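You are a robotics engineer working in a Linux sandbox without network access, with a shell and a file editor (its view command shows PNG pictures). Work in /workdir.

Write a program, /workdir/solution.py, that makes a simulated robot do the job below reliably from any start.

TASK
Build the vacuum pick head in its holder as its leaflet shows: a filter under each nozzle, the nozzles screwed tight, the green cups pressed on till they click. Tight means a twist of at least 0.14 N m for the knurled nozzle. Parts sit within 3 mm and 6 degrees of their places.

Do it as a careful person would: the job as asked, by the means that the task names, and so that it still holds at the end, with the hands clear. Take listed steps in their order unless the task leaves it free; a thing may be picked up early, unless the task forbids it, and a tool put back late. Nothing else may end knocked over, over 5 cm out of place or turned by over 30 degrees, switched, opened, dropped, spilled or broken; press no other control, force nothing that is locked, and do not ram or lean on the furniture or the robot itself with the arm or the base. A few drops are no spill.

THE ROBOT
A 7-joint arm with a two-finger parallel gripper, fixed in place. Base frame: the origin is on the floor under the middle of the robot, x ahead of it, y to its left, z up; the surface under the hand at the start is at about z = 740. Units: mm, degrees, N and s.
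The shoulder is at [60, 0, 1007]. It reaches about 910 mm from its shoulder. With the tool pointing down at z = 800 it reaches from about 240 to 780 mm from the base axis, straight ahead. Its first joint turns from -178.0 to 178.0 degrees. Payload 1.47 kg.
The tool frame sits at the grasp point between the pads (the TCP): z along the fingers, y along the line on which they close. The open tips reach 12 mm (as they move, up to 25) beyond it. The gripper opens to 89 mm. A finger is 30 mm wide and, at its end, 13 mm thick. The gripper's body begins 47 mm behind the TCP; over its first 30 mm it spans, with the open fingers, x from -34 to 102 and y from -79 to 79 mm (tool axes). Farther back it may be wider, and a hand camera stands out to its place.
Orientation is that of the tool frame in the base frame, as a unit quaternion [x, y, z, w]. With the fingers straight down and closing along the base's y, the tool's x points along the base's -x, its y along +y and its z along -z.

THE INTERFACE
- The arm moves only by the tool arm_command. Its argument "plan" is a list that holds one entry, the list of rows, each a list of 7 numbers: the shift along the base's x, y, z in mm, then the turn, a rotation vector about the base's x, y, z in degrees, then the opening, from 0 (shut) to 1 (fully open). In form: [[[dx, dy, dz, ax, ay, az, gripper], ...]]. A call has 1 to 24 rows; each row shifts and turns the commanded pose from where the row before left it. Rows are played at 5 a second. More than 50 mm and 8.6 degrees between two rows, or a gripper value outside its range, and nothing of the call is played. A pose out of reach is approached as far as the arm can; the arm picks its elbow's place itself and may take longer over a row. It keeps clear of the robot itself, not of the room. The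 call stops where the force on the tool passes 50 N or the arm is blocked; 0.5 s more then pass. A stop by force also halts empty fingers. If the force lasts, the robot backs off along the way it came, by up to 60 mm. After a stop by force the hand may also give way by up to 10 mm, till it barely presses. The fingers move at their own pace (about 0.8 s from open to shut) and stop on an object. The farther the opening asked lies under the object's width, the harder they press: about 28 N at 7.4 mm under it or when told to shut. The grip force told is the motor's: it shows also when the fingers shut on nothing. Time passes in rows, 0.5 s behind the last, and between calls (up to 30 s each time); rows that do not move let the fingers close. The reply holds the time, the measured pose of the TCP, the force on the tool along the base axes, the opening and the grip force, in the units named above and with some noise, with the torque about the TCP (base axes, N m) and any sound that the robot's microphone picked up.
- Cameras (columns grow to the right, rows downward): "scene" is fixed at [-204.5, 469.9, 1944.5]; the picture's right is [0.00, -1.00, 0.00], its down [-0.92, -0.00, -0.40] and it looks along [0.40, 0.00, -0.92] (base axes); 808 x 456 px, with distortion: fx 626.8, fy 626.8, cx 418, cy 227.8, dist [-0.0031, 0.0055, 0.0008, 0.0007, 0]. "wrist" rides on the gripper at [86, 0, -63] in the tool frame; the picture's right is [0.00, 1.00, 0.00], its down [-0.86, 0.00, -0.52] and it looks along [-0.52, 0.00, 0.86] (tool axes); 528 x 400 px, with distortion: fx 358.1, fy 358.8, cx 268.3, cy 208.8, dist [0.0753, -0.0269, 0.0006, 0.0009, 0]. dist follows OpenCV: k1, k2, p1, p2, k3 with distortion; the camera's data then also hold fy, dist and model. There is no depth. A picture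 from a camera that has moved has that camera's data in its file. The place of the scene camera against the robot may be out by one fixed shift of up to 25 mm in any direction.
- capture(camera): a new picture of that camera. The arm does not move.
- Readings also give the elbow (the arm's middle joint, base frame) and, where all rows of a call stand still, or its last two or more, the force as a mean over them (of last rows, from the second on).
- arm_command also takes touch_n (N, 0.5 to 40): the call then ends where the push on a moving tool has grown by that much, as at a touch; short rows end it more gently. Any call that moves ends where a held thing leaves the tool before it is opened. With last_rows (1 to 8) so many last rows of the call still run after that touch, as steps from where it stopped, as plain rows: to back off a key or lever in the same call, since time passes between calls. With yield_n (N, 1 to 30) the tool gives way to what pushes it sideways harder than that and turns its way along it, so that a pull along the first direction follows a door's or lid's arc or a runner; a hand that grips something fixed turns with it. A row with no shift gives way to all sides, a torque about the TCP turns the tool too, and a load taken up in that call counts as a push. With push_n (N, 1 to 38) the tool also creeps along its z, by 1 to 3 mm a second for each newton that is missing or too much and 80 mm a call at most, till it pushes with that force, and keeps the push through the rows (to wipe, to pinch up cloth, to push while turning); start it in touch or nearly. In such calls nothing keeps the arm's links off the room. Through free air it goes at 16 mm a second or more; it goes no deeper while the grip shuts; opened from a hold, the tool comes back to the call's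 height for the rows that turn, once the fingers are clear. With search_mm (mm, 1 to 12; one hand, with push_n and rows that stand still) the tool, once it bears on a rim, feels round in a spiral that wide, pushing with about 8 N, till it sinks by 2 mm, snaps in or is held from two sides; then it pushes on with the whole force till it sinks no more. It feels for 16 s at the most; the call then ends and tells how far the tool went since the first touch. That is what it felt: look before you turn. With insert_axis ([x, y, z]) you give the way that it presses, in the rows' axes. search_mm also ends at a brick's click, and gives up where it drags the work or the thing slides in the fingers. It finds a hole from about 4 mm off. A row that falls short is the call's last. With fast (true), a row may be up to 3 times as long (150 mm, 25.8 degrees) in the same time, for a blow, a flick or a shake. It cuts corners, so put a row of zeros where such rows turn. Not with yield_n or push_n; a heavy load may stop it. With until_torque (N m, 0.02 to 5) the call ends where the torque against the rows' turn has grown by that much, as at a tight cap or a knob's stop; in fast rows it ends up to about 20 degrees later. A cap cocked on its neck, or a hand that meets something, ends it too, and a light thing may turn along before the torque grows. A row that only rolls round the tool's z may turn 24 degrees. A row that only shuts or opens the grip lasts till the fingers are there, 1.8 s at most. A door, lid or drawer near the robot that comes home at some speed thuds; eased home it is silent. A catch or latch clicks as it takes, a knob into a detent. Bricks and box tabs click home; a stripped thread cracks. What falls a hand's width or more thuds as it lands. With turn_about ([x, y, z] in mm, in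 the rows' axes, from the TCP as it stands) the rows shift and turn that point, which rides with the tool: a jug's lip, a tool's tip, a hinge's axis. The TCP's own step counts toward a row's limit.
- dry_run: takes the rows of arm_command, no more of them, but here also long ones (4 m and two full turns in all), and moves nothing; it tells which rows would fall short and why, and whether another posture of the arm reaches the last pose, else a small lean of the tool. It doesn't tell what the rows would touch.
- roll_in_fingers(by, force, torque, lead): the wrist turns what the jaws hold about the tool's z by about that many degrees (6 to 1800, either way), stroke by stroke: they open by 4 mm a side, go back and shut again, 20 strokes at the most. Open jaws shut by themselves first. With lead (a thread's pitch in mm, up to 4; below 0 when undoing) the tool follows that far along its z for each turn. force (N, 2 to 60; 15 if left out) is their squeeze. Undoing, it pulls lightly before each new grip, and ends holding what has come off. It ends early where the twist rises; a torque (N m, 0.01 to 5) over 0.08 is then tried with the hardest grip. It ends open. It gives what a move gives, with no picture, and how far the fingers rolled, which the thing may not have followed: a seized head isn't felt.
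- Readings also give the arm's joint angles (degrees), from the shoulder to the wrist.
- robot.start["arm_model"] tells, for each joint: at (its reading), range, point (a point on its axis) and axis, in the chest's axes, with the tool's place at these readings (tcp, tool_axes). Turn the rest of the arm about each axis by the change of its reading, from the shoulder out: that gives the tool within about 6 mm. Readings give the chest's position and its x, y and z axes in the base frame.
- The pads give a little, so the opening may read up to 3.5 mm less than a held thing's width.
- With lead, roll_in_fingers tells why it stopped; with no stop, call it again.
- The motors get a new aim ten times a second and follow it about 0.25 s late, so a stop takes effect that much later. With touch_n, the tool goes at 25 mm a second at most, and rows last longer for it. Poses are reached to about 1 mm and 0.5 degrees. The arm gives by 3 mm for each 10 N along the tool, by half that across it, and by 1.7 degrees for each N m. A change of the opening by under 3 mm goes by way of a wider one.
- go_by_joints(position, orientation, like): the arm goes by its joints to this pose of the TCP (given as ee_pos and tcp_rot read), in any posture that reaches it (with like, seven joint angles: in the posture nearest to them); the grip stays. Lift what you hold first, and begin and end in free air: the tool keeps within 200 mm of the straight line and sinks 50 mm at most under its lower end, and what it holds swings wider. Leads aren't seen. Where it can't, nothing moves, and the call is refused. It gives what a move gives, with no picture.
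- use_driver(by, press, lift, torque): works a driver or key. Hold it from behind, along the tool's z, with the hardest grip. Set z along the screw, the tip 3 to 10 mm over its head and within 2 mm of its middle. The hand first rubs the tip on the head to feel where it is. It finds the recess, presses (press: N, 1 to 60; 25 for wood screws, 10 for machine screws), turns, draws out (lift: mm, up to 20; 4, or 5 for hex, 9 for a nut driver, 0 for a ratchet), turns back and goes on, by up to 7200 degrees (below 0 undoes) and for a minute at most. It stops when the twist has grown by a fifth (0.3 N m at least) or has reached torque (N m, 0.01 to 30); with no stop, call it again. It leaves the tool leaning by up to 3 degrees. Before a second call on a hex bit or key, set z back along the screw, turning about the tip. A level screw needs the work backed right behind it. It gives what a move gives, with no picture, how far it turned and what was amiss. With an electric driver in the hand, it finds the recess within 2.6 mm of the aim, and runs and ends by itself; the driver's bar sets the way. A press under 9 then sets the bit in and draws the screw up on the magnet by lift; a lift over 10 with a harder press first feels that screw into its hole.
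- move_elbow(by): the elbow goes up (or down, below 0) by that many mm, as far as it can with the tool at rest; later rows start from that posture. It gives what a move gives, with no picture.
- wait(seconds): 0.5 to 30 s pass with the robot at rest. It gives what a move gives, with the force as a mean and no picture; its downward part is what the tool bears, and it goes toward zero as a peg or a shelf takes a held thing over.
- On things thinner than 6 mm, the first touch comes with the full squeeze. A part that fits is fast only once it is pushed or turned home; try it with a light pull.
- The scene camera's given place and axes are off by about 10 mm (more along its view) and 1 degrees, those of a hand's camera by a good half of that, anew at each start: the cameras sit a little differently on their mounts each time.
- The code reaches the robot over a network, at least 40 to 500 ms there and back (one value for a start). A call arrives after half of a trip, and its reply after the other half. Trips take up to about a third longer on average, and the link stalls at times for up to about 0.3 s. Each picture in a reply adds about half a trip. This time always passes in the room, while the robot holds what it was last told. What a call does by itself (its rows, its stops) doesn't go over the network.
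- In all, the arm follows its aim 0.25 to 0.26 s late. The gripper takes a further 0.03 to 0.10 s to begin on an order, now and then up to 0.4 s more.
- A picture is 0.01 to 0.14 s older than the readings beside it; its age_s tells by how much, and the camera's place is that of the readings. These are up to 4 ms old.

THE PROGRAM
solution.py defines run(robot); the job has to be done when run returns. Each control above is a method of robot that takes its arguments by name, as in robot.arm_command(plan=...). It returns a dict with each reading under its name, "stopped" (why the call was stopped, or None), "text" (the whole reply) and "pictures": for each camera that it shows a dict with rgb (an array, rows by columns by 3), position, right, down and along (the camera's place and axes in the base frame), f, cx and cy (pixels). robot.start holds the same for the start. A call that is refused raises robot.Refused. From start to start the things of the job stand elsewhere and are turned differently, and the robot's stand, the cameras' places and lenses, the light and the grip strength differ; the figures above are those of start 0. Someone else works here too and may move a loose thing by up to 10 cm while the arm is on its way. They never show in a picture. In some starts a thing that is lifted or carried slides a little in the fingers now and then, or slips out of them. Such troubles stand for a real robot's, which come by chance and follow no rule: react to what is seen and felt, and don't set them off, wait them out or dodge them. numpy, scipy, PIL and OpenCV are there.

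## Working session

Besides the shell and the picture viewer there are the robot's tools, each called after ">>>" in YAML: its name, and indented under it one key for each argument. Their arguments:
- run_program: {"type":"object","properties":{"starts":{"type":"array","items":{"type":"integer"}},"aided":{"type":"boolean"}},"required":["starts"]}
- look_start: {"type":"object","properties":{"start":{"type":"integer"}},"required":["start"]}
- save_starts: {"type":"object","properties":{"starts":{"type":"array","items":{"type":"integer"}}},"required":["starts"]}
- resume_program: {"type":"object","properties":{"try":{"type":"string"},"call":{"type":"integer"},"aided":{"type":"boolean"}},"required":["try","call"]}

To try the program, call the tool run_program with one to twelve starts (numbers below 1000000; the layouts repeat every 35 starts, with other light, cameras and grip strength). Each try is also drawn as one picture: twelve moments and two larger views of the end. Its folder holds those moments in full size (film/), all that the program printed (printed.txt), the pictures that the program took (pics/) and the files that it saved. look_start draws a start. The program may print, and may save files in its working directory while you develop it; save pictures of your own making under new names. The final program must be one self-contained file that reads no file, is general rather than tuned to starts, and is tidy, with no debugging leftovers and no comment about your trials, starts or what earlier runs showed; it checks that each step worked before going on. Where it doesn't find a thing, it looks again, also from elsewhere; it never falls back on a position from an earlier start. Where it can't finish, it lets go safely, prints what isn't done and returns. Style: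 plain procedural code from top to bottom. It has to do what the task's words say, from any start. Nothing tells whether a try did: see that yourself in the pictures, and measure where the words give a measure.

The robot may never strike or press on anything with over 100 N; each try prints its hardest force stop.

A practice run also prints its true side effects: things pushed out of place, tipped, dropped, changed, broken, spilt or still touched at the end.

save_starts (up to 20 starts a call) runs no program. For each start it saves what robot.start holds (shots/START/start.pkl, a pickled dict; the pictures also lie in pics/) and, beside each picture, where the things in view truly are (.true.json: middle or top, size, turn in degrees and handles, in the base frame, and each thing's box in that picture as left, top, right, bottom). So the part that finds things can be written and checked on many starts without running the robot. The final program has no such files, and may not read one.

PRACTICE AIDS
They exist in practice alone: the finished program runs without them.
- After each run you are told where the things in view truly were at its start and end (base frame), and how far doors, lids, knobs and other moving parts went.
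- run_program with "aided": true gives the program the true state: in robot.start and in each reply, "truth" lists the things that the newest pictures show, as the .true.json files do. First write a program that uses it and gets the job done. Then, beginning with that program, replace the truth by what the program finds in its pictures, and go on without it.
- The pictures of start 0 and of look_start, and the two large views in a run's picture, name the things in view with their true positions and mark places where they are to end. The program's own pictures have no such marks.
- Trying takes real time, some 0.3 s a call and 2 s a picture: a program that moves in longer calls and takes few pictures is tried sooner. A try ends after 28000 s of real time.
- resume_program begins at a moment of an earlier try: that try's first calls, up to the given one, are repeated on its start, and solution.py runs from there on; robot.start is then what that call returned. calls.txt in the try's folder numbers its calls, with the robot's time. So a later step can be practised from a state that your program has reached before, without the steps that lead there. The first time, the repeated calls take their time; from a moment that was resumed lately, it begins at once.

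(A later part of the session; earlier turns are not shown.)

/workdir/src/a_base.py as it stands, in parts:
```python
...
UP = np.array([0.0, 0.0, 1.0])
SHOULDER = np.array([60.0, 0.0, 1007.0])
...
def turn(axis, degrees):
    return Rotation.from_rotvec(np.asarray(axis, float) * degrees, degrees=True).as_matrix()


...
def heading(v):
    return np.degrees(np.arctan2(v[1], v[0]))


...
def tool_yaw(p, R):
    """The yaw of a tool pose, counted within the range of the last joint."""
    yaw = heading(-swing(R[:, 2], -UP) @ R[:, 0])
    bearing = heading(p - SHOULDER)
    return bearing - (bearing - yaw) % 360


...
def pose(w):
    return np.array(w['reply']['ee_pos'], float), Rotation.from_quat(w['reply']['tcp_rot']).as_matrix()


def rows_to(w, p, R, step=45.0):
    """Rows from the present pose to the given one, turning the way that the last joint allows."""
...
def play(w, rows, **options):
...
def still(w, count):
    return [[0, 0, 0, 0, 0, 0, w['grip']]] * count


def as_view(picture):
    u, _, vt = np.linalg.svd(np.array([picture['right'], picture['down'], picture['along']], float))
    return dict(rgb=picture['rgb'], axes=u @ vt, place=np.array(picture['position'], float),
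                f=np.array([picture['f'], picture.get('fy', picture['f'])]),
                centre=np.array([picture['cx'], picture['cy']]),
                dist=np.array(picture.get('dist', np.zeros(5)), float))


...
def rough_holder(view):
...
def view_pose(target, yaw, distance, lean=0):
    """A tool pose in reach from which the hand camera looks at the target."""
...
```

```bash
cd /workdir; python3 - <<'E'
import pickle,numpy as np,glob
np.set_printoptions(suppress=True,precision=1,linewidth=200)
for s in (6,8):
    L=pickle.load(open(f'runs/011_start{s}/acc.pkl','rb'))
    for tag,c,m,j,t in L[8:25]: print(tag,m-c,m)
E
```

```text
view [-0.6  1.7  0.3] [416.6 432.  980. ]
view [-0.2  2.3 -2. ] [ 344.9  558.6 1017.1]
view [-0.3  1.2  0.3] [ 441.2  450.7 1021.7]
big [ 0.1  0.7 -1. ] [341.8 462.9 908.7]
still [-0.   0.8 -0.9] [341.7 463.  908.8]
plain [ 0.4  0.1 -1.2] [342.1 462.3 898.5]
plain [ 0.3  0.6 -1.7] [342.  462.8 888. ]
plain [ 0.3  0.3 -1.2] [342.  462.5 878.5]
slow [-0.5  0.7 -1.2] [341.2 462.9 873.5]
still [-0.4  0.8 -1. ] [341.3 463.  873.7]
big [-0.8 -0.1 -0.9] [298.9 504.7 910.1]
still [-1.  -0.1 -1.1] [298.7 504.7 909.9]
corr [-0.8  0.2 -0.8] [299.6 505.9 900.2]
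corr [-0.5 -0.1 -0.2] [299.6 505.3 890.8]
corr [-0.9 -0.1 -0.1] [298.9 505.6 880.9]
slow [-0.2  0.3 -0.5] [299.6 506.  875.5]
still [-0.2  0.3 -0.4] [299.6 506.  875.6]
view [ 0.2 -0.1  0.2] [485.2 471.2 980. ]
view [-0.1  0.2 -0. ] [ 403.3  576.7 1012.4]
view [ 0.6 -1.  -0.5] [ 496.2  471.6 1009.9]
big [-0.5  0.6  0. ] [408.6 505.7 910.5]
still [-0.4  0.7 -0.1] [408.7 505.8 910.4]
plain [-0.1  0.9  0.2] [409.  506.  900.7]
plain [ 0.4 -0.3 -0.2] [409.5 504.8 890.3]
plain [ 0.3 -0.1  0.1] [409.4 505.  880.6]
slow [0.1 0.2 0.1] [409.2 505.3 875.6]
still [0.  0.3 0.1] [409.1 505.4 875.6]
big [0.1 0.9 0.6] [367.6 546.8 910.5]
still [ 0.2  1.3 -0.1] [367.7 547.2 909.8]
corr [-0.4  0.2 -0.1] [366.9 545.1 899.8]
corr [-0.1  0.2 -0.4] [367.8 546.2 889.5]
corr [0.1 0.3 0.1] [367.7 546.3 880. ]
slow [-0.   0.7 -0.2] [367.6 546.7 874.7]
still [-0.   0.7 -0.1] [367.6 546.7 874.8]
```

```bash
cd /workdir; python3 - <<'E'
import pickle,numpy as np,glob
np.set_printoptions(suppress=True,precision=2,linewidth=200)
A=[]
for f in sorted(glob.glob('runs/011_*/acc.pkl')):
    L=pickle.load(open(f,'rb'))
    e=np.array([m-c for t,c,m,j,_ in L])
    E=e[11:].reshape(4,7,3); A.append(E)
    print(f[9:17],'view rms',np.sqrt((e[:11]**2).mean(0)),'low rms',np.sqrt((E**2).mean((0,1))),'mean',E.mean((0,1)),'j3 range',min(l[3][2] for l in L),max(l[3][2] for l in L))
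A=np.concatenate(A)[:,:,:2]
X=A.transpose(0,2,1).reshape(-1,7)
print(np.cov(X.T))
E
```

```text
start11/ view rms [0.92 1.21 1.32] low rms [0.77 0.65 0.71] mean [ 0.62 -0.4  -0.61] j3 range -72.1 -39.9
start12/ view rms [30.99 36.99  7.98] low rms [36.23 42.75  9.66] mean [ 36.22 -42.74  -9.65] j3 range -125.1 -88.5
start13/ view rms [0.95 1.12 0.95] low rms [0.6  0.8  0.73] mean [ 0.42  0.67 -0.45] j3 range -38.4 9.0
start14/ view rms [1.77 1.23 1.39] low rms [0.66 0.62 0.74] mean [ 0.37 -0.01  0.05] j3 range -27.3 12.1
start15/ view rms [1.18 1.22 1.29] low rms [0.74 0.82 0.42] mean [-0.29  0.64 -0.06] j3 range -59.6 -10.9
start16/ view rms [1.01 0.88 1.15] low rms [0.72 1.23 1.13] mean [-0.5   1.16 -0.93] j3 range -35.6 -7.6
start17/ view rms [1.15 0.92 0.93] low rms [0.62 0.75 0.63] mean [-0.39  0.56 -0.13] j3 range -65.1 -12.7
start18/ view rms [1.84 1.69 1.69] low rms [0.79 1.27 0.55] mean [-0.46 -0.89  0.3 ] j3 range -49.7 -1.2
start6/a view rms [1.06 1.52 0.97] low rms [0.53 0.57 0.97] mean [-0.29  0.45 -0.91] j3 range -57.9 -8.1
start7/a view rms [0.77 0.67 0.63] low rms [0.47 0.56 0.39] mean [ 0.39  0.42 -0.29] j3 range -54.0 -6.6
start8/a view rms [0.53 0.76 0.54] low rms [0.43 0.53 0.3 ] mean [ 0.15  0.4  -0.06] j3 range -48.5 -1.4
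start9/a view rms [1.08 1.09 0.92] low rms [0.9  0.61 1.37] mean [ 0.5   0.03 -1.27] j3 range -48.5 -1.8
[[130.96 130.69 132.32 131.71 131.56 132.   132.14]
 [130.69 130.47 132.08 131.44 131.28 131.75 131.88]
 [132.32 132.08 134.06 133.35 133.22 133.64 133.77]
 [131.71 131.44 133.35 133.01 132.78 133.12 133.26]
 [131.56 131.28 133.22 132.78 132.82 133.06 133.2 ]
 [132.   131.75 133.64 133.12 133.06 133.58 133.71]
 [132.14 131.88 133.77 133.26 133.2  133.71 133.85]]
```

```bash
cd /workdir; python3 - <<'E'
import pickle,numpy as np,glob
np.set_printoptions(suppress=True,precision=1,linewidth=200)
L=pickle.load(open('runs/011_start12/acc.pkl','rb'))
for tag,c,m,j,t in L[:12]+L[12::7]: print(tag,m-c,m,j,t)
A=np.concatenate([np.array([m-c for t,c,m,j,_ in pickle.load(open(f,'rb'))])[11:].reshape(4,7,3) for f in glob.glob('runs/011_*/acc.pkl') if '12' not in f])[:,:,:2]
np.set_printoptions(precision=2)
print(np.cov(A.transpose(0,2,1).reshape(-1,7).T))
E
head -c 1500 runs/011_start12/calls.txt; ls runs/011_start12
```

```text
view [-0.4  0.3  1.1] [ 549.7  331.8 1020.5] [171.3, -38.9, -113.7, 75.6, -35.1, 87.0, -121.1] 2.8
view [ 1.4  0.  -1.3] [ 658.1  234.3 1017. ] [175.3, -47.2, -125.1, 54.3, -37.1, 93.1, -108.0] 4.9
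view [ 0.2  1.5 -0.9] [527.9 308.1 980.4] [163.9, -30.2, -116.7, 92.0, -27.6, 75.0, -83.9] 7.0
view [ 37.4 -44.1  -8.5] [ 426.2  430.9 1011.8] [175.2, -48.6, -93.4, 83.9, -48.4, 91.3, -48.9] 8.8
view [ 35.9 -43.9 -10.3] [ 476.8  418.  1038.6] [161.9, -35.7, -96.3, 94.6, -42.9, 69.5, 16.1] 12.3
view [ 36.5 -43.2  -8.4] [561.8 264.1 984.1] [128.1, -35.3, -88.5, 116.7, -54.9, 48.5, 19.1] 14.6
view [ 35.8 -44.8  -9.4] [ 743.3  170.4 1037.2] [164.5, -51.6, -114.1, 55.1, -52.2, 81.5, -1.2] 16.8
view [ 35.  -41.7 -10. ] [ 750.8   30.5 1031.7] [148.7, -47.1, -117.6, 62.7, -43.2, 75.9, 55.7] 20.1
view [ 36.7 -41.2  -7.4] [657.8 180.1 982.6] [161.3, -44.8, -120.0, 69.6, -37.8, 85.3, 81.0] 22.4
view [ 35.9 -43.8 -10.8] [ 583.4  304.2 1016. ] [172.0, -40.4, -117.8, 71.3, -35.2, 87.7, 103.9] 24.4
view [ 37.3 -44.1  -9.4] [ 682.3  200.3 1020.8] [175.5, -51.6, -123.6, 45.6, -41.1, 97.3, 117.4] 26.5
big [ 35.1 -41.8 -10.2] [578.9 214.6 909.2] [144.9, -53.2, -98.8, 96.7, -53.8, 78.9, 28.4] 30.2
still [ 35.1 -41.7 -10. ] [578.9 214.7 909.4] [145.0, -53.1, -98.8, 96.6, -53.8, 78.9, 28.5] 31.2
still [ 35.4 -42.2  -8.8] [538.1 254.7 910.1] [146.9, -48.4, -99.2, 101.8, -49.6, 75.4, 53.3] 40.8
still [ 35.1 -43.3  -9.9] [593.1 199.3 909.1] [144.0, -58.8, -95.1, 94.0, -59.2, 83.4, -23.1] 51.4
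still [ 37.  -43.1  -9.8] [579.  214.8 909.7] [144.7, -57.5, -95.3, 95.7, -57.7, 82.5, -6.8] 60.6
[[0.73 0.7  0.44 0.34 0.3  0.26 0.27]
 [0.7  0.72 0.45 0.32 0.26 0.26 0.26]
 [0.44 0.45 0.5  0.31 0.28 0.24 0.24]
 [0.34 0.32 0.31 0.49 0.36 0.25 0.25]
 [0.3  0.26 0.28 0.36 0.51 0.29 0.29]
 [0.26 0.26 0.24 0.25 0.29 0.34 0.34]
 [0.27 0.26 0.24 0.25 0.29 0.34 0.34]]
1 2.8 s arm_command
2 3.0 s capture
3 4.9 s arm_command
4 5.0 s capture
5 7.0 s arm_command
6 7.1 s capture
7 8.8 s arm_command
8 9.0 s capture
9 12.3 s arm_command
10 12.4 s capture
11 14.6 s arm_command
12 14.7 s capture
13 16.8 s arm_command
14 17.2 s capture
15 20.1 s arm_command
16 20.3 s capture
17 22.4 s arm_command
18 22.5 s capture
19 24.4 s arm_command
20 24.6 s capture
21 26.5 s arm_command
22 26.6 s capture
23 30.2 s arm_command
24 31.2 s arm_command
25 32.7 s arm_command
26 34.1 s arm_command
27 35.6 s arm_command
28 37.2 s arm_command
29 38.3 s arm_command
30 39.7 s arm_command
31 40.8 s arm_command
32 42.2 s arm_command
33 43.7 s arm_command
34 45.2 s arm_command
35 46.8 s arm_command
36 47.9 s arm_command
37 50.3 s arm_command
38 51.4 s arm_command
39 52.8 s arm_command
40 54.3 s arm_command
41 55.7 s arm_command
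42 57.4 s arm_command
43 58.4 s arm_command
44 59.6 s arm_command
45 60.6 s arm_command
46 62.1 s arm_command
47 63.5 s arm_command
48 65.0 s arm_command
49 66.7 s arm_command
50 67.7 s arm_command
acc.pkl
calls.txt
film
film.png
pics
printed.txt
solution.py
```

View /workdir/runs/011_start12/film.png

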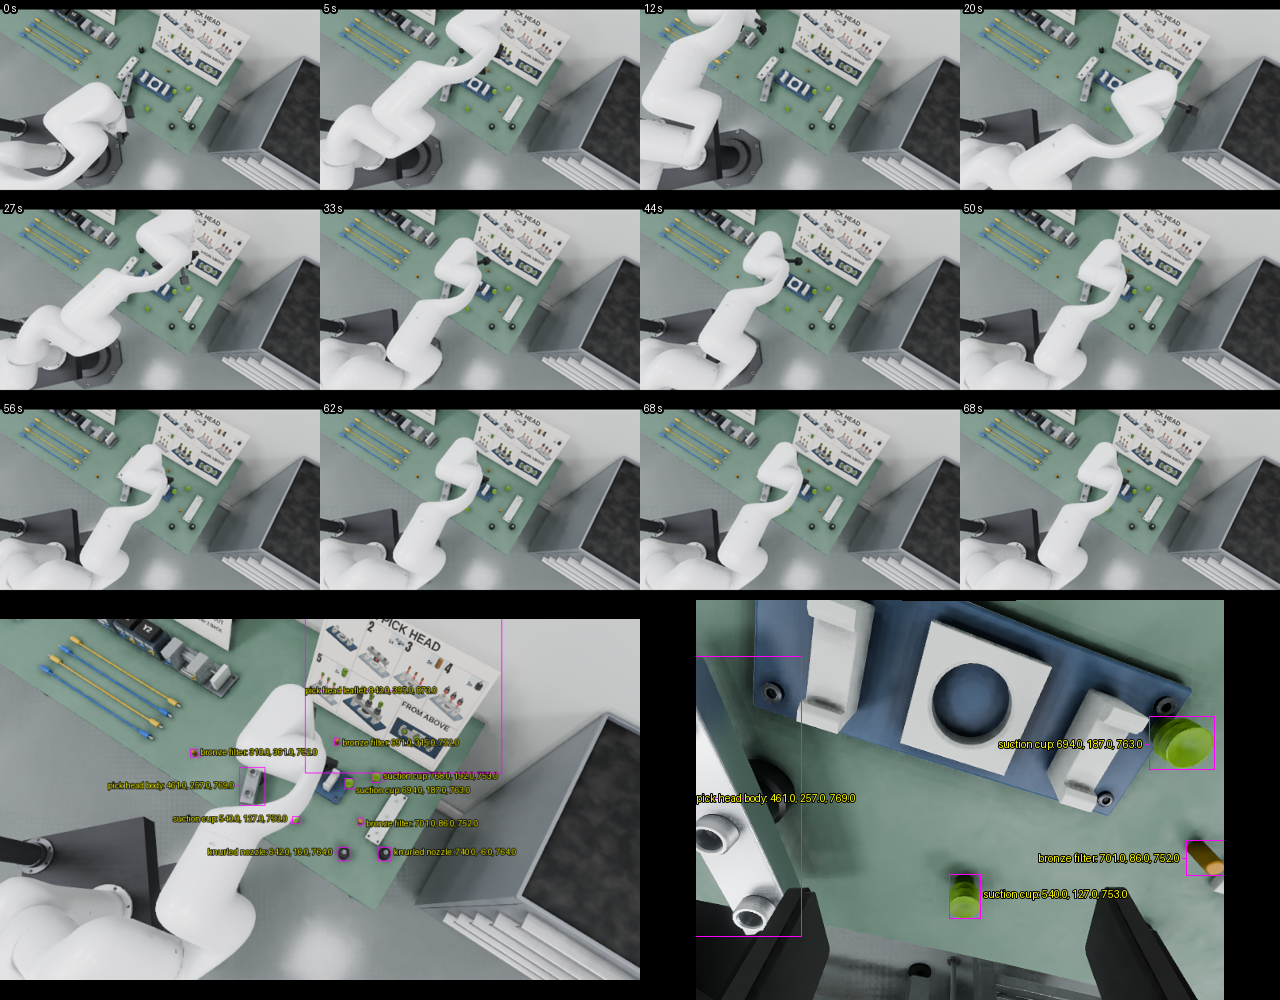

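```bash
cd /workdir; python3 - <<'E'
import pickle,numpy as np,glob
np.set_printoptions(suppress=True,precision=0,linewidth=200)
for i in range(35):
    d=pickle.load(open(f'shots/{i}/start.pkl','rb'))
    print(i,np.array(d['ee_pos']),np.array(d['joint angles']),np.array(d['elbow']),np.array(d['chest position']),d['arm_model']['point'][0])
E
python3 - <<'E'
import pickle,numpy as np
np.set_printoptions(suppress=True,precision=0,linewidth=200)
for s in (11,17):
  L=pickle.load(open(f'/workdir/runs/011_start{s}/acc.pkl','rb'))
  for tag,c,m,j,t in L[:11:2]+L[11::7]: print(tag,m,np.array(j),round(np.degrees(np.arctan2(m[1],m[0]-60))))
E
```

```text
0 [ 264.  302. 1021.] [  56.  -22.   -0.  130.   -0.   72. -124.] [  25.  -51. 1298.] [   0.   -0. 1007.] [60.0, 0.0, 0.0]
1 [ 257.  261. 1011.] [  53.  -30.    0.  137.    0.   72. -127.] [   0.  -80. 1288.] [  -0.    0. 1007.] [60.0, 0.0, 0.0]
2 [ 329.  390. 1009.] [  55.   -1.    0.  111.    0.   70. -124.] [  90.   42. 1302.] [   0.   -0. 1007.] [60.0, 0.0, 0.0]
3 [ 117.  519. 1009.] [ 83.   9.   1.  99.  -0.  72. -96.] [  70.   98. 1289.] [   0.   -0. 1007.] [60.0, 0.0, 0.0]
4 [ 134. -393. 1088.] [-79. -15.   0. 113.   0.  82. 100.] [  57.   26. 1304.] [   0.   -0. 1007.] [60.0, 0.0, 0.0]
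5 [ 125.  495. 1090.] [ 82.   4.   1.  92.  -0.  84. -97.] [  67.   72. 1294.] [  -0.   -0. 1007.] [60.0, 0.0, 0.0]
6 [  24.  514. 1037.] [ 94.   7.   0.  97.   0.  76. -86.] [  56.   89. 1291.] [   0.    0. 1007.] [60.0, 0.0, 0.0]
7 [ 226.  478. 1052.] [  71.    5.    0.   97.    0.   78. -109.] [  87.   75. 1296.] [   0.   -0. 1007.] [60.0, 0.0, 0.0]
8 [ 168.  478. 1102.] [  76.    3.    2.   92.   -0.   86. -103.] [  77.   66. 1297.] [  -0.   -0. 1007.] [60.0, 0.0, 0.0]
9 [ 126.  436. 1031.] [ 80.  -7.   2. 114.   0.  73. -99.] [  60.   14. 1304.] [   0.    0. 1007.] [60.0, 0.0, 0.0]
10 [ 451.  271. 1030.] [  34.   -1.    0.  107.    0.   73. -145.] [ 100.   29. 1303.] [   0.    0. 1007.] [60.0, 0.0, 0.0]
11 [ 442.  136. 1009.] [  88.  -29.  -58.  123.  -25.   75. -139.] [ 103. -120. 1278.] [   0.   -0. 1007.] [60.0, 0.0, 0.0]
12 [ 456.   34. 1028.] [  85.  -42.  -60.  121.  -36.   85. -144.] [  87. -179. 1243.] [  -0.   -0. 1007.] [60.0, 0.0, 0.0]
13 [ 362.  316. 1026.] [  45.   -8.    2.  116.    0.   72. -134.] [  67.   11. 1301.] [   0.   -0. 1007.] [60.0, 0.0, 0.0]
14 [ 184.  435. 1019.] [  71.   -5.    3.  114.    0.   71. -106.] [  65.   25. 1301.] [   0.    0. 1007.] [60.0, 0.0, 0.0]
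15 [-103.  487. 1056.] [108.   7.   1.  94.  -0.  79. -71.] [  34.   83. 1292.] [  -0.   -0. 1007.] [60.0, 0.0, 0.0]
16 [  57.  444. 1098.] [ 90.  -6.   1. 102.   0.  84. -90.] [  61.   20. 1303.] [   0.    0. 1007.] [60.0, 0.0, 0.0]
17 [ 417.  201. 1062.] [  65.  -16.  -31.  115.   -8.   79. -143.] [  66.  -46. 1302.] [   0.   -0. 1007.] [60.0, 0.0, 0.0]
18 [ 204.  405. 1041.] [  70.  -10.    0.  115.    0.   75. -110.] [  61.    3. 1305.] [   0.   -0. 1007.] [60.0, 0.0, 0.0]
19 [ 350.  122. 1057.] [  63.  -38.  -29.  131.  -18.   84. -139.] [  18. -140. 1265.] [   0.    0. 1007.] [60.0, 0.0, 0.0]
20 [ 453.   97. 1043.] [  55.  -18.  -36.  119.  -11.   76. -156.] [  54.  -61. 1299.] [  -0.    0. 1007.] [60.0, 0.0, 0.0]
21 [ 194.  303. 1026.] [  66.  -29.    0.  134.    0.   75. -114.] [  21.  -89. 1288.] [  -0.    0. 1007.] [60.0, 0.0, 0.0]
22 [ 382. -138. 1061.] [-34. -25.   9. 126.   4.  80. 153.] [  -0.   50. 1294.] [   0.    0. 1007.] [60.0, 0.0, 0.0]
23 [ -44.  423. 1021.] [104.  -8.   0. 117.   0.  71. -76.] [  57.    8. 1302.] [   0.    0. 1007.] [60.0, 0.0, 0.0]
24 [ 145.  371. 1038.] [  78.  -19.   -0.  124.   -0.   75. -103.] [  51.  -45. 1300.] [   0.   -0. 1007.] [60.0, 0.0, 0.0]
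25 [ 303.  387. 1046.] [  57.   -4.    0.  109.    0.   76. -122.] [  76.   27. 1302.] [  -0.    0. 1007.] [60.0, 0.0, 0.0]
26 [ 137.  347. 1003.] [  78.  -24.   -0.  134.   -0.   70. -102.] [  47.  -68. 1299.] [  -0.    0. 1007.] [60.0, 0.0, 0.0]
27 [ 450.  212. 1100.] [  38.   -6.   -9.  102.   -1.   84. -151.] [  82.    3. 1307.] [  -0.   -0. 1007.] [60.0, 0.0, 0.0]
28 [ 205.  381. 1082.] [  69.  -14.   -0.  112.   -0.   81. -111.] [  54.  -20. 1305.] [   0.    0. 1007.] [60.0, 0.0, 0.0]
29 [ 361.  394. 1103.] [  52.    4.    0.   90.    0.   86. -127.] [ 105.   55. 1299.] [  -0.    0. 1007.] [60.0, 0.0, 0.0]
30 [ 230.  447. 1004.] [  67.    0.    2.  110.    0.   69. -111.] [  78.   51. 1300.] [   0.   -0. 1007.] [60.0, 0.0, 0.0]
31 [ 408.  220. 1066.] [  54.  -14.  -19.  114.   -5.   79. -143.] [  60.  -29. 1305.] [   0.   -0. 1007.] [60.0, 0.0, 0.0]
32 [ 360.  394. 1085.] [  52.    4.    1.   93.    0.   83. -127.] [ 104.   56. 1294.] [  -0.   -0. 1007.] [60.0, 0.0, 0.0]
33 [ 241.  374. 1018.] [  65.  -12.   -1.  121.   -0.   71. -116.] [  55.  -11. 1305.] [  -0.    0. 1007.] [60.0, 0.0, 0.0]
34 [ 404.  350. 1068.] [  44.    2.    2.   98.   -0.   80. -134.] [ 107.   46. 1297.] [  -0.   -0. 1007.] [60.0, 0.0, 0.0]
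view [ 306.  653. 1008.] [  89.   46.  -40.   53.   28.   78. -116.] 69
view [303. 653. 979.] [ 87.  54. -43.  44.  34.  86. -77.] 70
view [ 285.  706. 1040.] [101.  47. -55.  60.  47.  65.  -2.] 72
view [ 549.  491. 1041.] [ 76.  47. -62.  60.  45.  78.  -9.] 45
view [439. 540. 978.] [ 82.  56. -65.  52.  49.  94.  82.] 55
view [ 450.  542. 1009.] [ 85.  56. -72.  54.  55.  93. 119.] 54
big [362. 573. 910.] [ 96.  53. -59.  69.  44.  80.  15.] 62
big [320. 616. 911.] [ 96.  58. -60.  60.  48.  84.  41.] 67
big [376. 561. 909.] [ 92.  49. -52.  71.  37.  77. -36.] 61
big [361. 575. 910.] [ 94.  51. -54.  69.  40.  78. -20.] 62
view [ 268.  584. 1019.] [  79.   31.  -13.   66.    7.   83. -108.] 70
view [248. 559. 977.] [ 85.  24. -17.  85.   7.  72. -68.] 71
view [ 238.  647. 1039.] [ 94.  30. -29.  72.  17.  66.  10.] 75
view [ 483.  382. 1042.] [ 88.   9. -50. 102.  10.  58.   0.] 42
view [373. 432. 978.] [106.  22. -61. 100.  20.  71.  85.] 54
view [ 401.  451. 1020.] [101.  31. -65.  85.  28.  82. 120.] 53
big [300. 465. 911.] [104.  18. -45. 110.  15.  58.  26.] 63
big [256. 506. 909.] [110.  23. -46. 105.  19.  60.  49.] 69
big [312. 452. 910.] [ 95.  15. -36. 111.  10.  57. -24.] 61
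big [296. 467. 910.] [ 99.  17. -39. 110.  12.  58.  -9.] 63
```

```bash
cd /workdir; cat > src/dev_survey.py <<'E'

VIEWS = [(0,110,-50,400,0),(170,60,-80,400,0),(0,0,-90,340,0),(-190,0,-100,400,0),(-180,0,-170,400,15),(0,0,-180,340,25),(180,0,-190,400,15),(190,0,-260,400,0),(0,0,-270,340,0),(-170,60,-280,400,0),(0,110,-310,400,0)]
def run(robot):
    np.set_printoptions(suppress=True, precision=0, linewidth=200)
    w = dict(robot=robot, reply=robot.start, grip=1.0)
    c, yaw = rough_holder(as_view(robot.start['pictures']['scene']))
    H = turn(UP, yaw)
    P = [view_pose(c + H @ [u, v, 0], yaw + 90 + rel, d, lean) for u, v, rel, d, lean in VIEWS]
    P.sort(key=lambda x: tool_yaw(*x))
    if tool_yaw(*pose(w)) > tool_yaw(*P[5]): P = P[::-1]
    def elbow():
        r = w['reply']
        if abs(r['joint angles'][2]) > 15:
            w['reply'] = q = robot.move_elbow(by=100)
            print(np.array(r['joint angles']), '->', np.array(q['joint angles']), np.array(r['elbow']), np.array(q['elbow']), np.array(q['ee_pos']) - r['ee_pos'], round(q['time'] - r['time'], 1), q['stopped'])
            return q
    q = elbow()
    if q: print(q['text'])
    for p, R in P:
        play(w, rows_to(w, p, R) + still(w, 2))
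        robot.capture(camera='wrist')
        elbow()
E
cat src/a_base.py src/dev_survey.py > solution.py
```

```text
(no output)
```

>>> run_program:
  starts: [47,19]

```text
start 47: the program ran to its end; ended at 39 s after 33 calls; force stops 0; side effects: none; picture: runs/012_start47/film.png
truly, at the start (base frame, mm): pick head body middle [461.0, 257.0, 769.0], turned -112.0 degrees; bronze filter middle [691.0, 315.0, 752.0], turned -19.0 degrees; bronze filter middle [701.0, 86.0, 752.0], turned -47.0 degrees; bronze filter middle [310.0, 361.0, 752.0], turned -162.0 degrees; knurled nozzle middle [740.0, -6.0, 764.0], turned 35.0 degrees; suction cup middle [540.0, 127.0, 753.0], turned -125.0 degrees; knurled nozzle middle [642.0, 16.0, 764.0], turned 153.0 degrees; suction cup middle [694.0, 187.0, 763.0], turned 141.0 degrees; knurled nozzle middle [570.0, 470.0, 764.0], turned 34.0 degrees; suction cup middle [768.0, 192.0, 753.0], turned -65.0 degrees
truly, at the end (base frame, mm): pick head body middle [461.0, 257.0, 769.0], turned -112.0 degrees; bronze filter middle [691.0, 315.0, 752.0], turned -19.0 degrees; bronze filter middle [701.0, 86.0, 752.0], turned -47.0 degrees; bronze filter middle [310.0, 361.0, 752.0], turned -162.0 degrees; knurled nozzle middle [740.0, -6.0, 764.0], turned 35.0 degrees; suction cup middle [540.0, 127.0, 753.0], turned -125.0 degrees; knurled nozzle middle [642.0, 16.0, 764.0], turned 153.0 degrees; suction cup middle [694.0, 187.0, 763.0], turned 141.0 degrees; knurled nozzle middle [570.0, 470.0, 764.0], turned 34.0 degrees; suction cup middle [768.0, 192.0, 753.0], turned -65.0 degrees; pick head leaflet middle [843.0, 395.0, 873.0], turned -45.0 degrees; yellow hose plug middle [273.0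, 524.0, 747.0], turned -135.0 degrees
[ -0.  41.  36.  58. -23.  82. 114.] -> [  5.  39.  25.  58. -15.  81. 111.] [ 284.   31. 1200.] [ 278.   45. 1204.] [-0.  0.  0.] 1.3 None
[ 16.  41.  29.  54. -19.  89.  94.] -> [ 22.  39.  17.  54. -11.  88.  91.] [ 270.   86. 1197.] [ 260.   98. 1206.] [ 0. -0.  0.] 1.3 None
[ 10.  42.  16.  56. -10.  84.  68.] -> [ 10.  42.  16.  56. -10.  84.  68.] [ 288.   54. 1192.] [ 288.   54. 1192.] [-0.  0. -0.] 1.1 None
[ -3.  44.  15.  48. -10.  74.  43.] -> [ -3.  44.  15.  48. -10.  74.  43.] [ 300.   -2. 1181.] [ 296.   -4. 1182.] [-0.  0. -0.] 1.1 None
[ -0.  36.  26.  65. -20.  63. -10.] -> [ 10.  34.   9.  65.  -8.  62. -16.] [ 270.   21. 1218.] [ 263.   41. 1224.] [ 1. -1.  0.] 1.4 None
[ 14.  10.  15. 112.  -6.  34. -12.] -> [ 14.  10.  15. 112.  -6.  34. -12.] [ 154.   39. 1286.] [ 154.   39. 1286.] [ 0. -0. -0.] 1.0 None
[ 28.  20.  22.  86. -10.  61.  -3.] -> [ 27.  20.  22.  86. -10.  61.  -3.] [ 177.   81. 1268.] [ 177.   81. 1268.] [ 0. -0.  0.] 1.0 None
[ 34.  34.  33.  66. -18.  85. -61.] -> [ 42.  32.  20.  66. -10.  84. -65.] [ 210.  134. 1225.] [ 193.  142. 1229.] [0. 0. 0.] 1.3 None
[ 21.  26.  17.  81.  -8.  74. -96.] -> [ 21.  26.  17.  81.  -8.  74. -96.] [ 218.   79. 1246.] [ 218.   79. 1246.] [-0.  0.  0.] 1.1 None
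[  14.   34.   16.   64.  -10.   77. -117.] -> [  14.   34.   16.   65.  -10.   77. -117.] [ 257.   66. 1220.] [ 257.   66. 1220.] [-0.  0.  0.] 1.1 None
[  21.   36.   23.   61.  -13.   86. -134.] -> [  21.   36.   23.   61.  -13.   86. -134.] [ 251.   96. 1216.] [ 251.   96. 1216.] [-0.  0.  0.] 1.1 None

start 19: the program ran to its end; ended at 30 s after 26 calls; force stops 0; side effects: none; picture: runs/012_start19/film.png
truly, at the start (base frame, mm): pick head body middle [204.0, 672.0, 769.0], turned -29.0 degrees; bronze filter middle [446.0, 587.0, 752.0], turned 87.0 degrees; bronze filter middle [203.0, 468.0, 752.0], turned 49.0 degrees; bronze filter middle [261.0, 502.0, 752.0], turned -36.0 degrees; knurled nozzle middle [543.0, 498.0, 764.0], turned 128.0 degrees; suction cup middle [681.0, 341.0, 753.0], turned -174.0 degrees; knurled nozzle middle [471.0, 313.0, 764.0], turned 0.0 degrees; suction cup middle [363.0, 343.0, 753.0], turned 85.0 degrees; knurled nozzle middle [492.0, 523.0, 764.0], turned 37.0 degrees; suction cup middle [565.0, 444.0, 753.0], turned 24.0 degrees
truly, at the end (base frame, mm): pick head body middle [204.0, 672.0, 769.0], turned -29.0 degrees; bronze filter middle [446.0, 587.0, 752.0], turned 87.0 degrees; bronze filter middle [203.0, 468.0, 752.0], turned 49.0 degrees; bronze filter middle [261.0, 502.0, 752.0], turned -36.0 degrees; knurled nozzle middle [543.0, 498.0, 764.0], turned 128.0 degrees; suction cup middle [681.0, 341.0, 753.0], turned -174.0 degrees; knurled nozzle middle [471.0, 313.0, 764.0], turned 0.0 degrees; suction cup middle [363.0, 343.0, 753.0], turned 85.0 degrees; knurled nozzle middle [492.0, 523.0, 764.0], turned 37.0 degrees; suction cup middle [565.0, 444.0, 753.0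], turned 24.0 degrees; pick head leaflet middle [586.0, 657.0, 873.0], turned -45.0 degrees
[  63.  -38.  -29.  131.  -18.   84. -139.] -> [  38.  -33.  -11.  132.   -6.   81. -151.] [  18. -140. 1265.] [ -24.  -80. 1281.] [ 0.  0. -0.] 1.7 None
time: 1.7
ee_pos: [350.5, 121.7, 1056.6]
tcp_rot: [0.0, 1.0, 0.0, 0.0]
wrist_force: [0.3, -0.8, 0.4]
wrist_torque: [0.02, 0.0, 0.02]
grip_width: 88.9
grip_force: 0.0
joint angles: [37.9, -33.0, -11.3, 131.5, -6.2, 81.0, -150.7]
elbow: [-24.0, -80.2, 1281.2]
out of reach, approached as far as the arm can: row 1
chest position: [0.0, 0.1, 1006.8]
chest axes: [[1.0, 0.0, 0.0], [0.0, 1.0, 0.0], [0.0, 0.0, 1.0]]
[ 53.  16. -18.  90.   6.  60.  -1.] -> [ 53.  16. -18.  90.   6.  60.  -1.] [ 152.   91. 1273.] [ 150.   92. 1277.] [-0.  0.  0.] 0.9 None
[ 46.  34. -30.  66.  17.  84.  53.] -> [ 38.  32. -18.  67.  10.  83.  56.] [ 219.  121. 1225.] [ 223.  109. 1233.] [-0.  0.  0.] 1.2 None
[ 59.  26. -17.  74.   8.  80. 128.] -> [ 59.  26. -17.  74.   8.  80. 128.] [ 166.  142. 1247.] [ 166.  142. 1247.] [-0.  0.  0.] 0.9 None
```

```bash
cd /workdir; python3 - <<'E'
s=open('src/dev_survey.py').read()
s=s.replace("""        if abs(r['joint angles'][2]) > 15:
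            w['reply'] = q = robot.move_elbow(by=100)
""","""        j = r['joint angles']
        if abs(j[2]) > 35:
            p, R = pose(w); b = heading(p - SHOULDER)
            try:
                w['reply'] = q = robot.go_by_joints(position=r['ee_pos'], orientation=r['tcp_rot'], like=[b, j[1], 0, j[3], 0, j[5], b - 180 - tool_yaw(p, R)])
            except robot.Refused as e:
                print('refused', e); return
""").replace("np.array(r['elbow']), np.array(q['elbow']), ","").replace("    if q: print(q['text'])\n","")
open('src/dev_survey.py','w').write(s)
E
cat src/a_base.py src/dev_survey.py > solution.py
```

```text
(no output)
```

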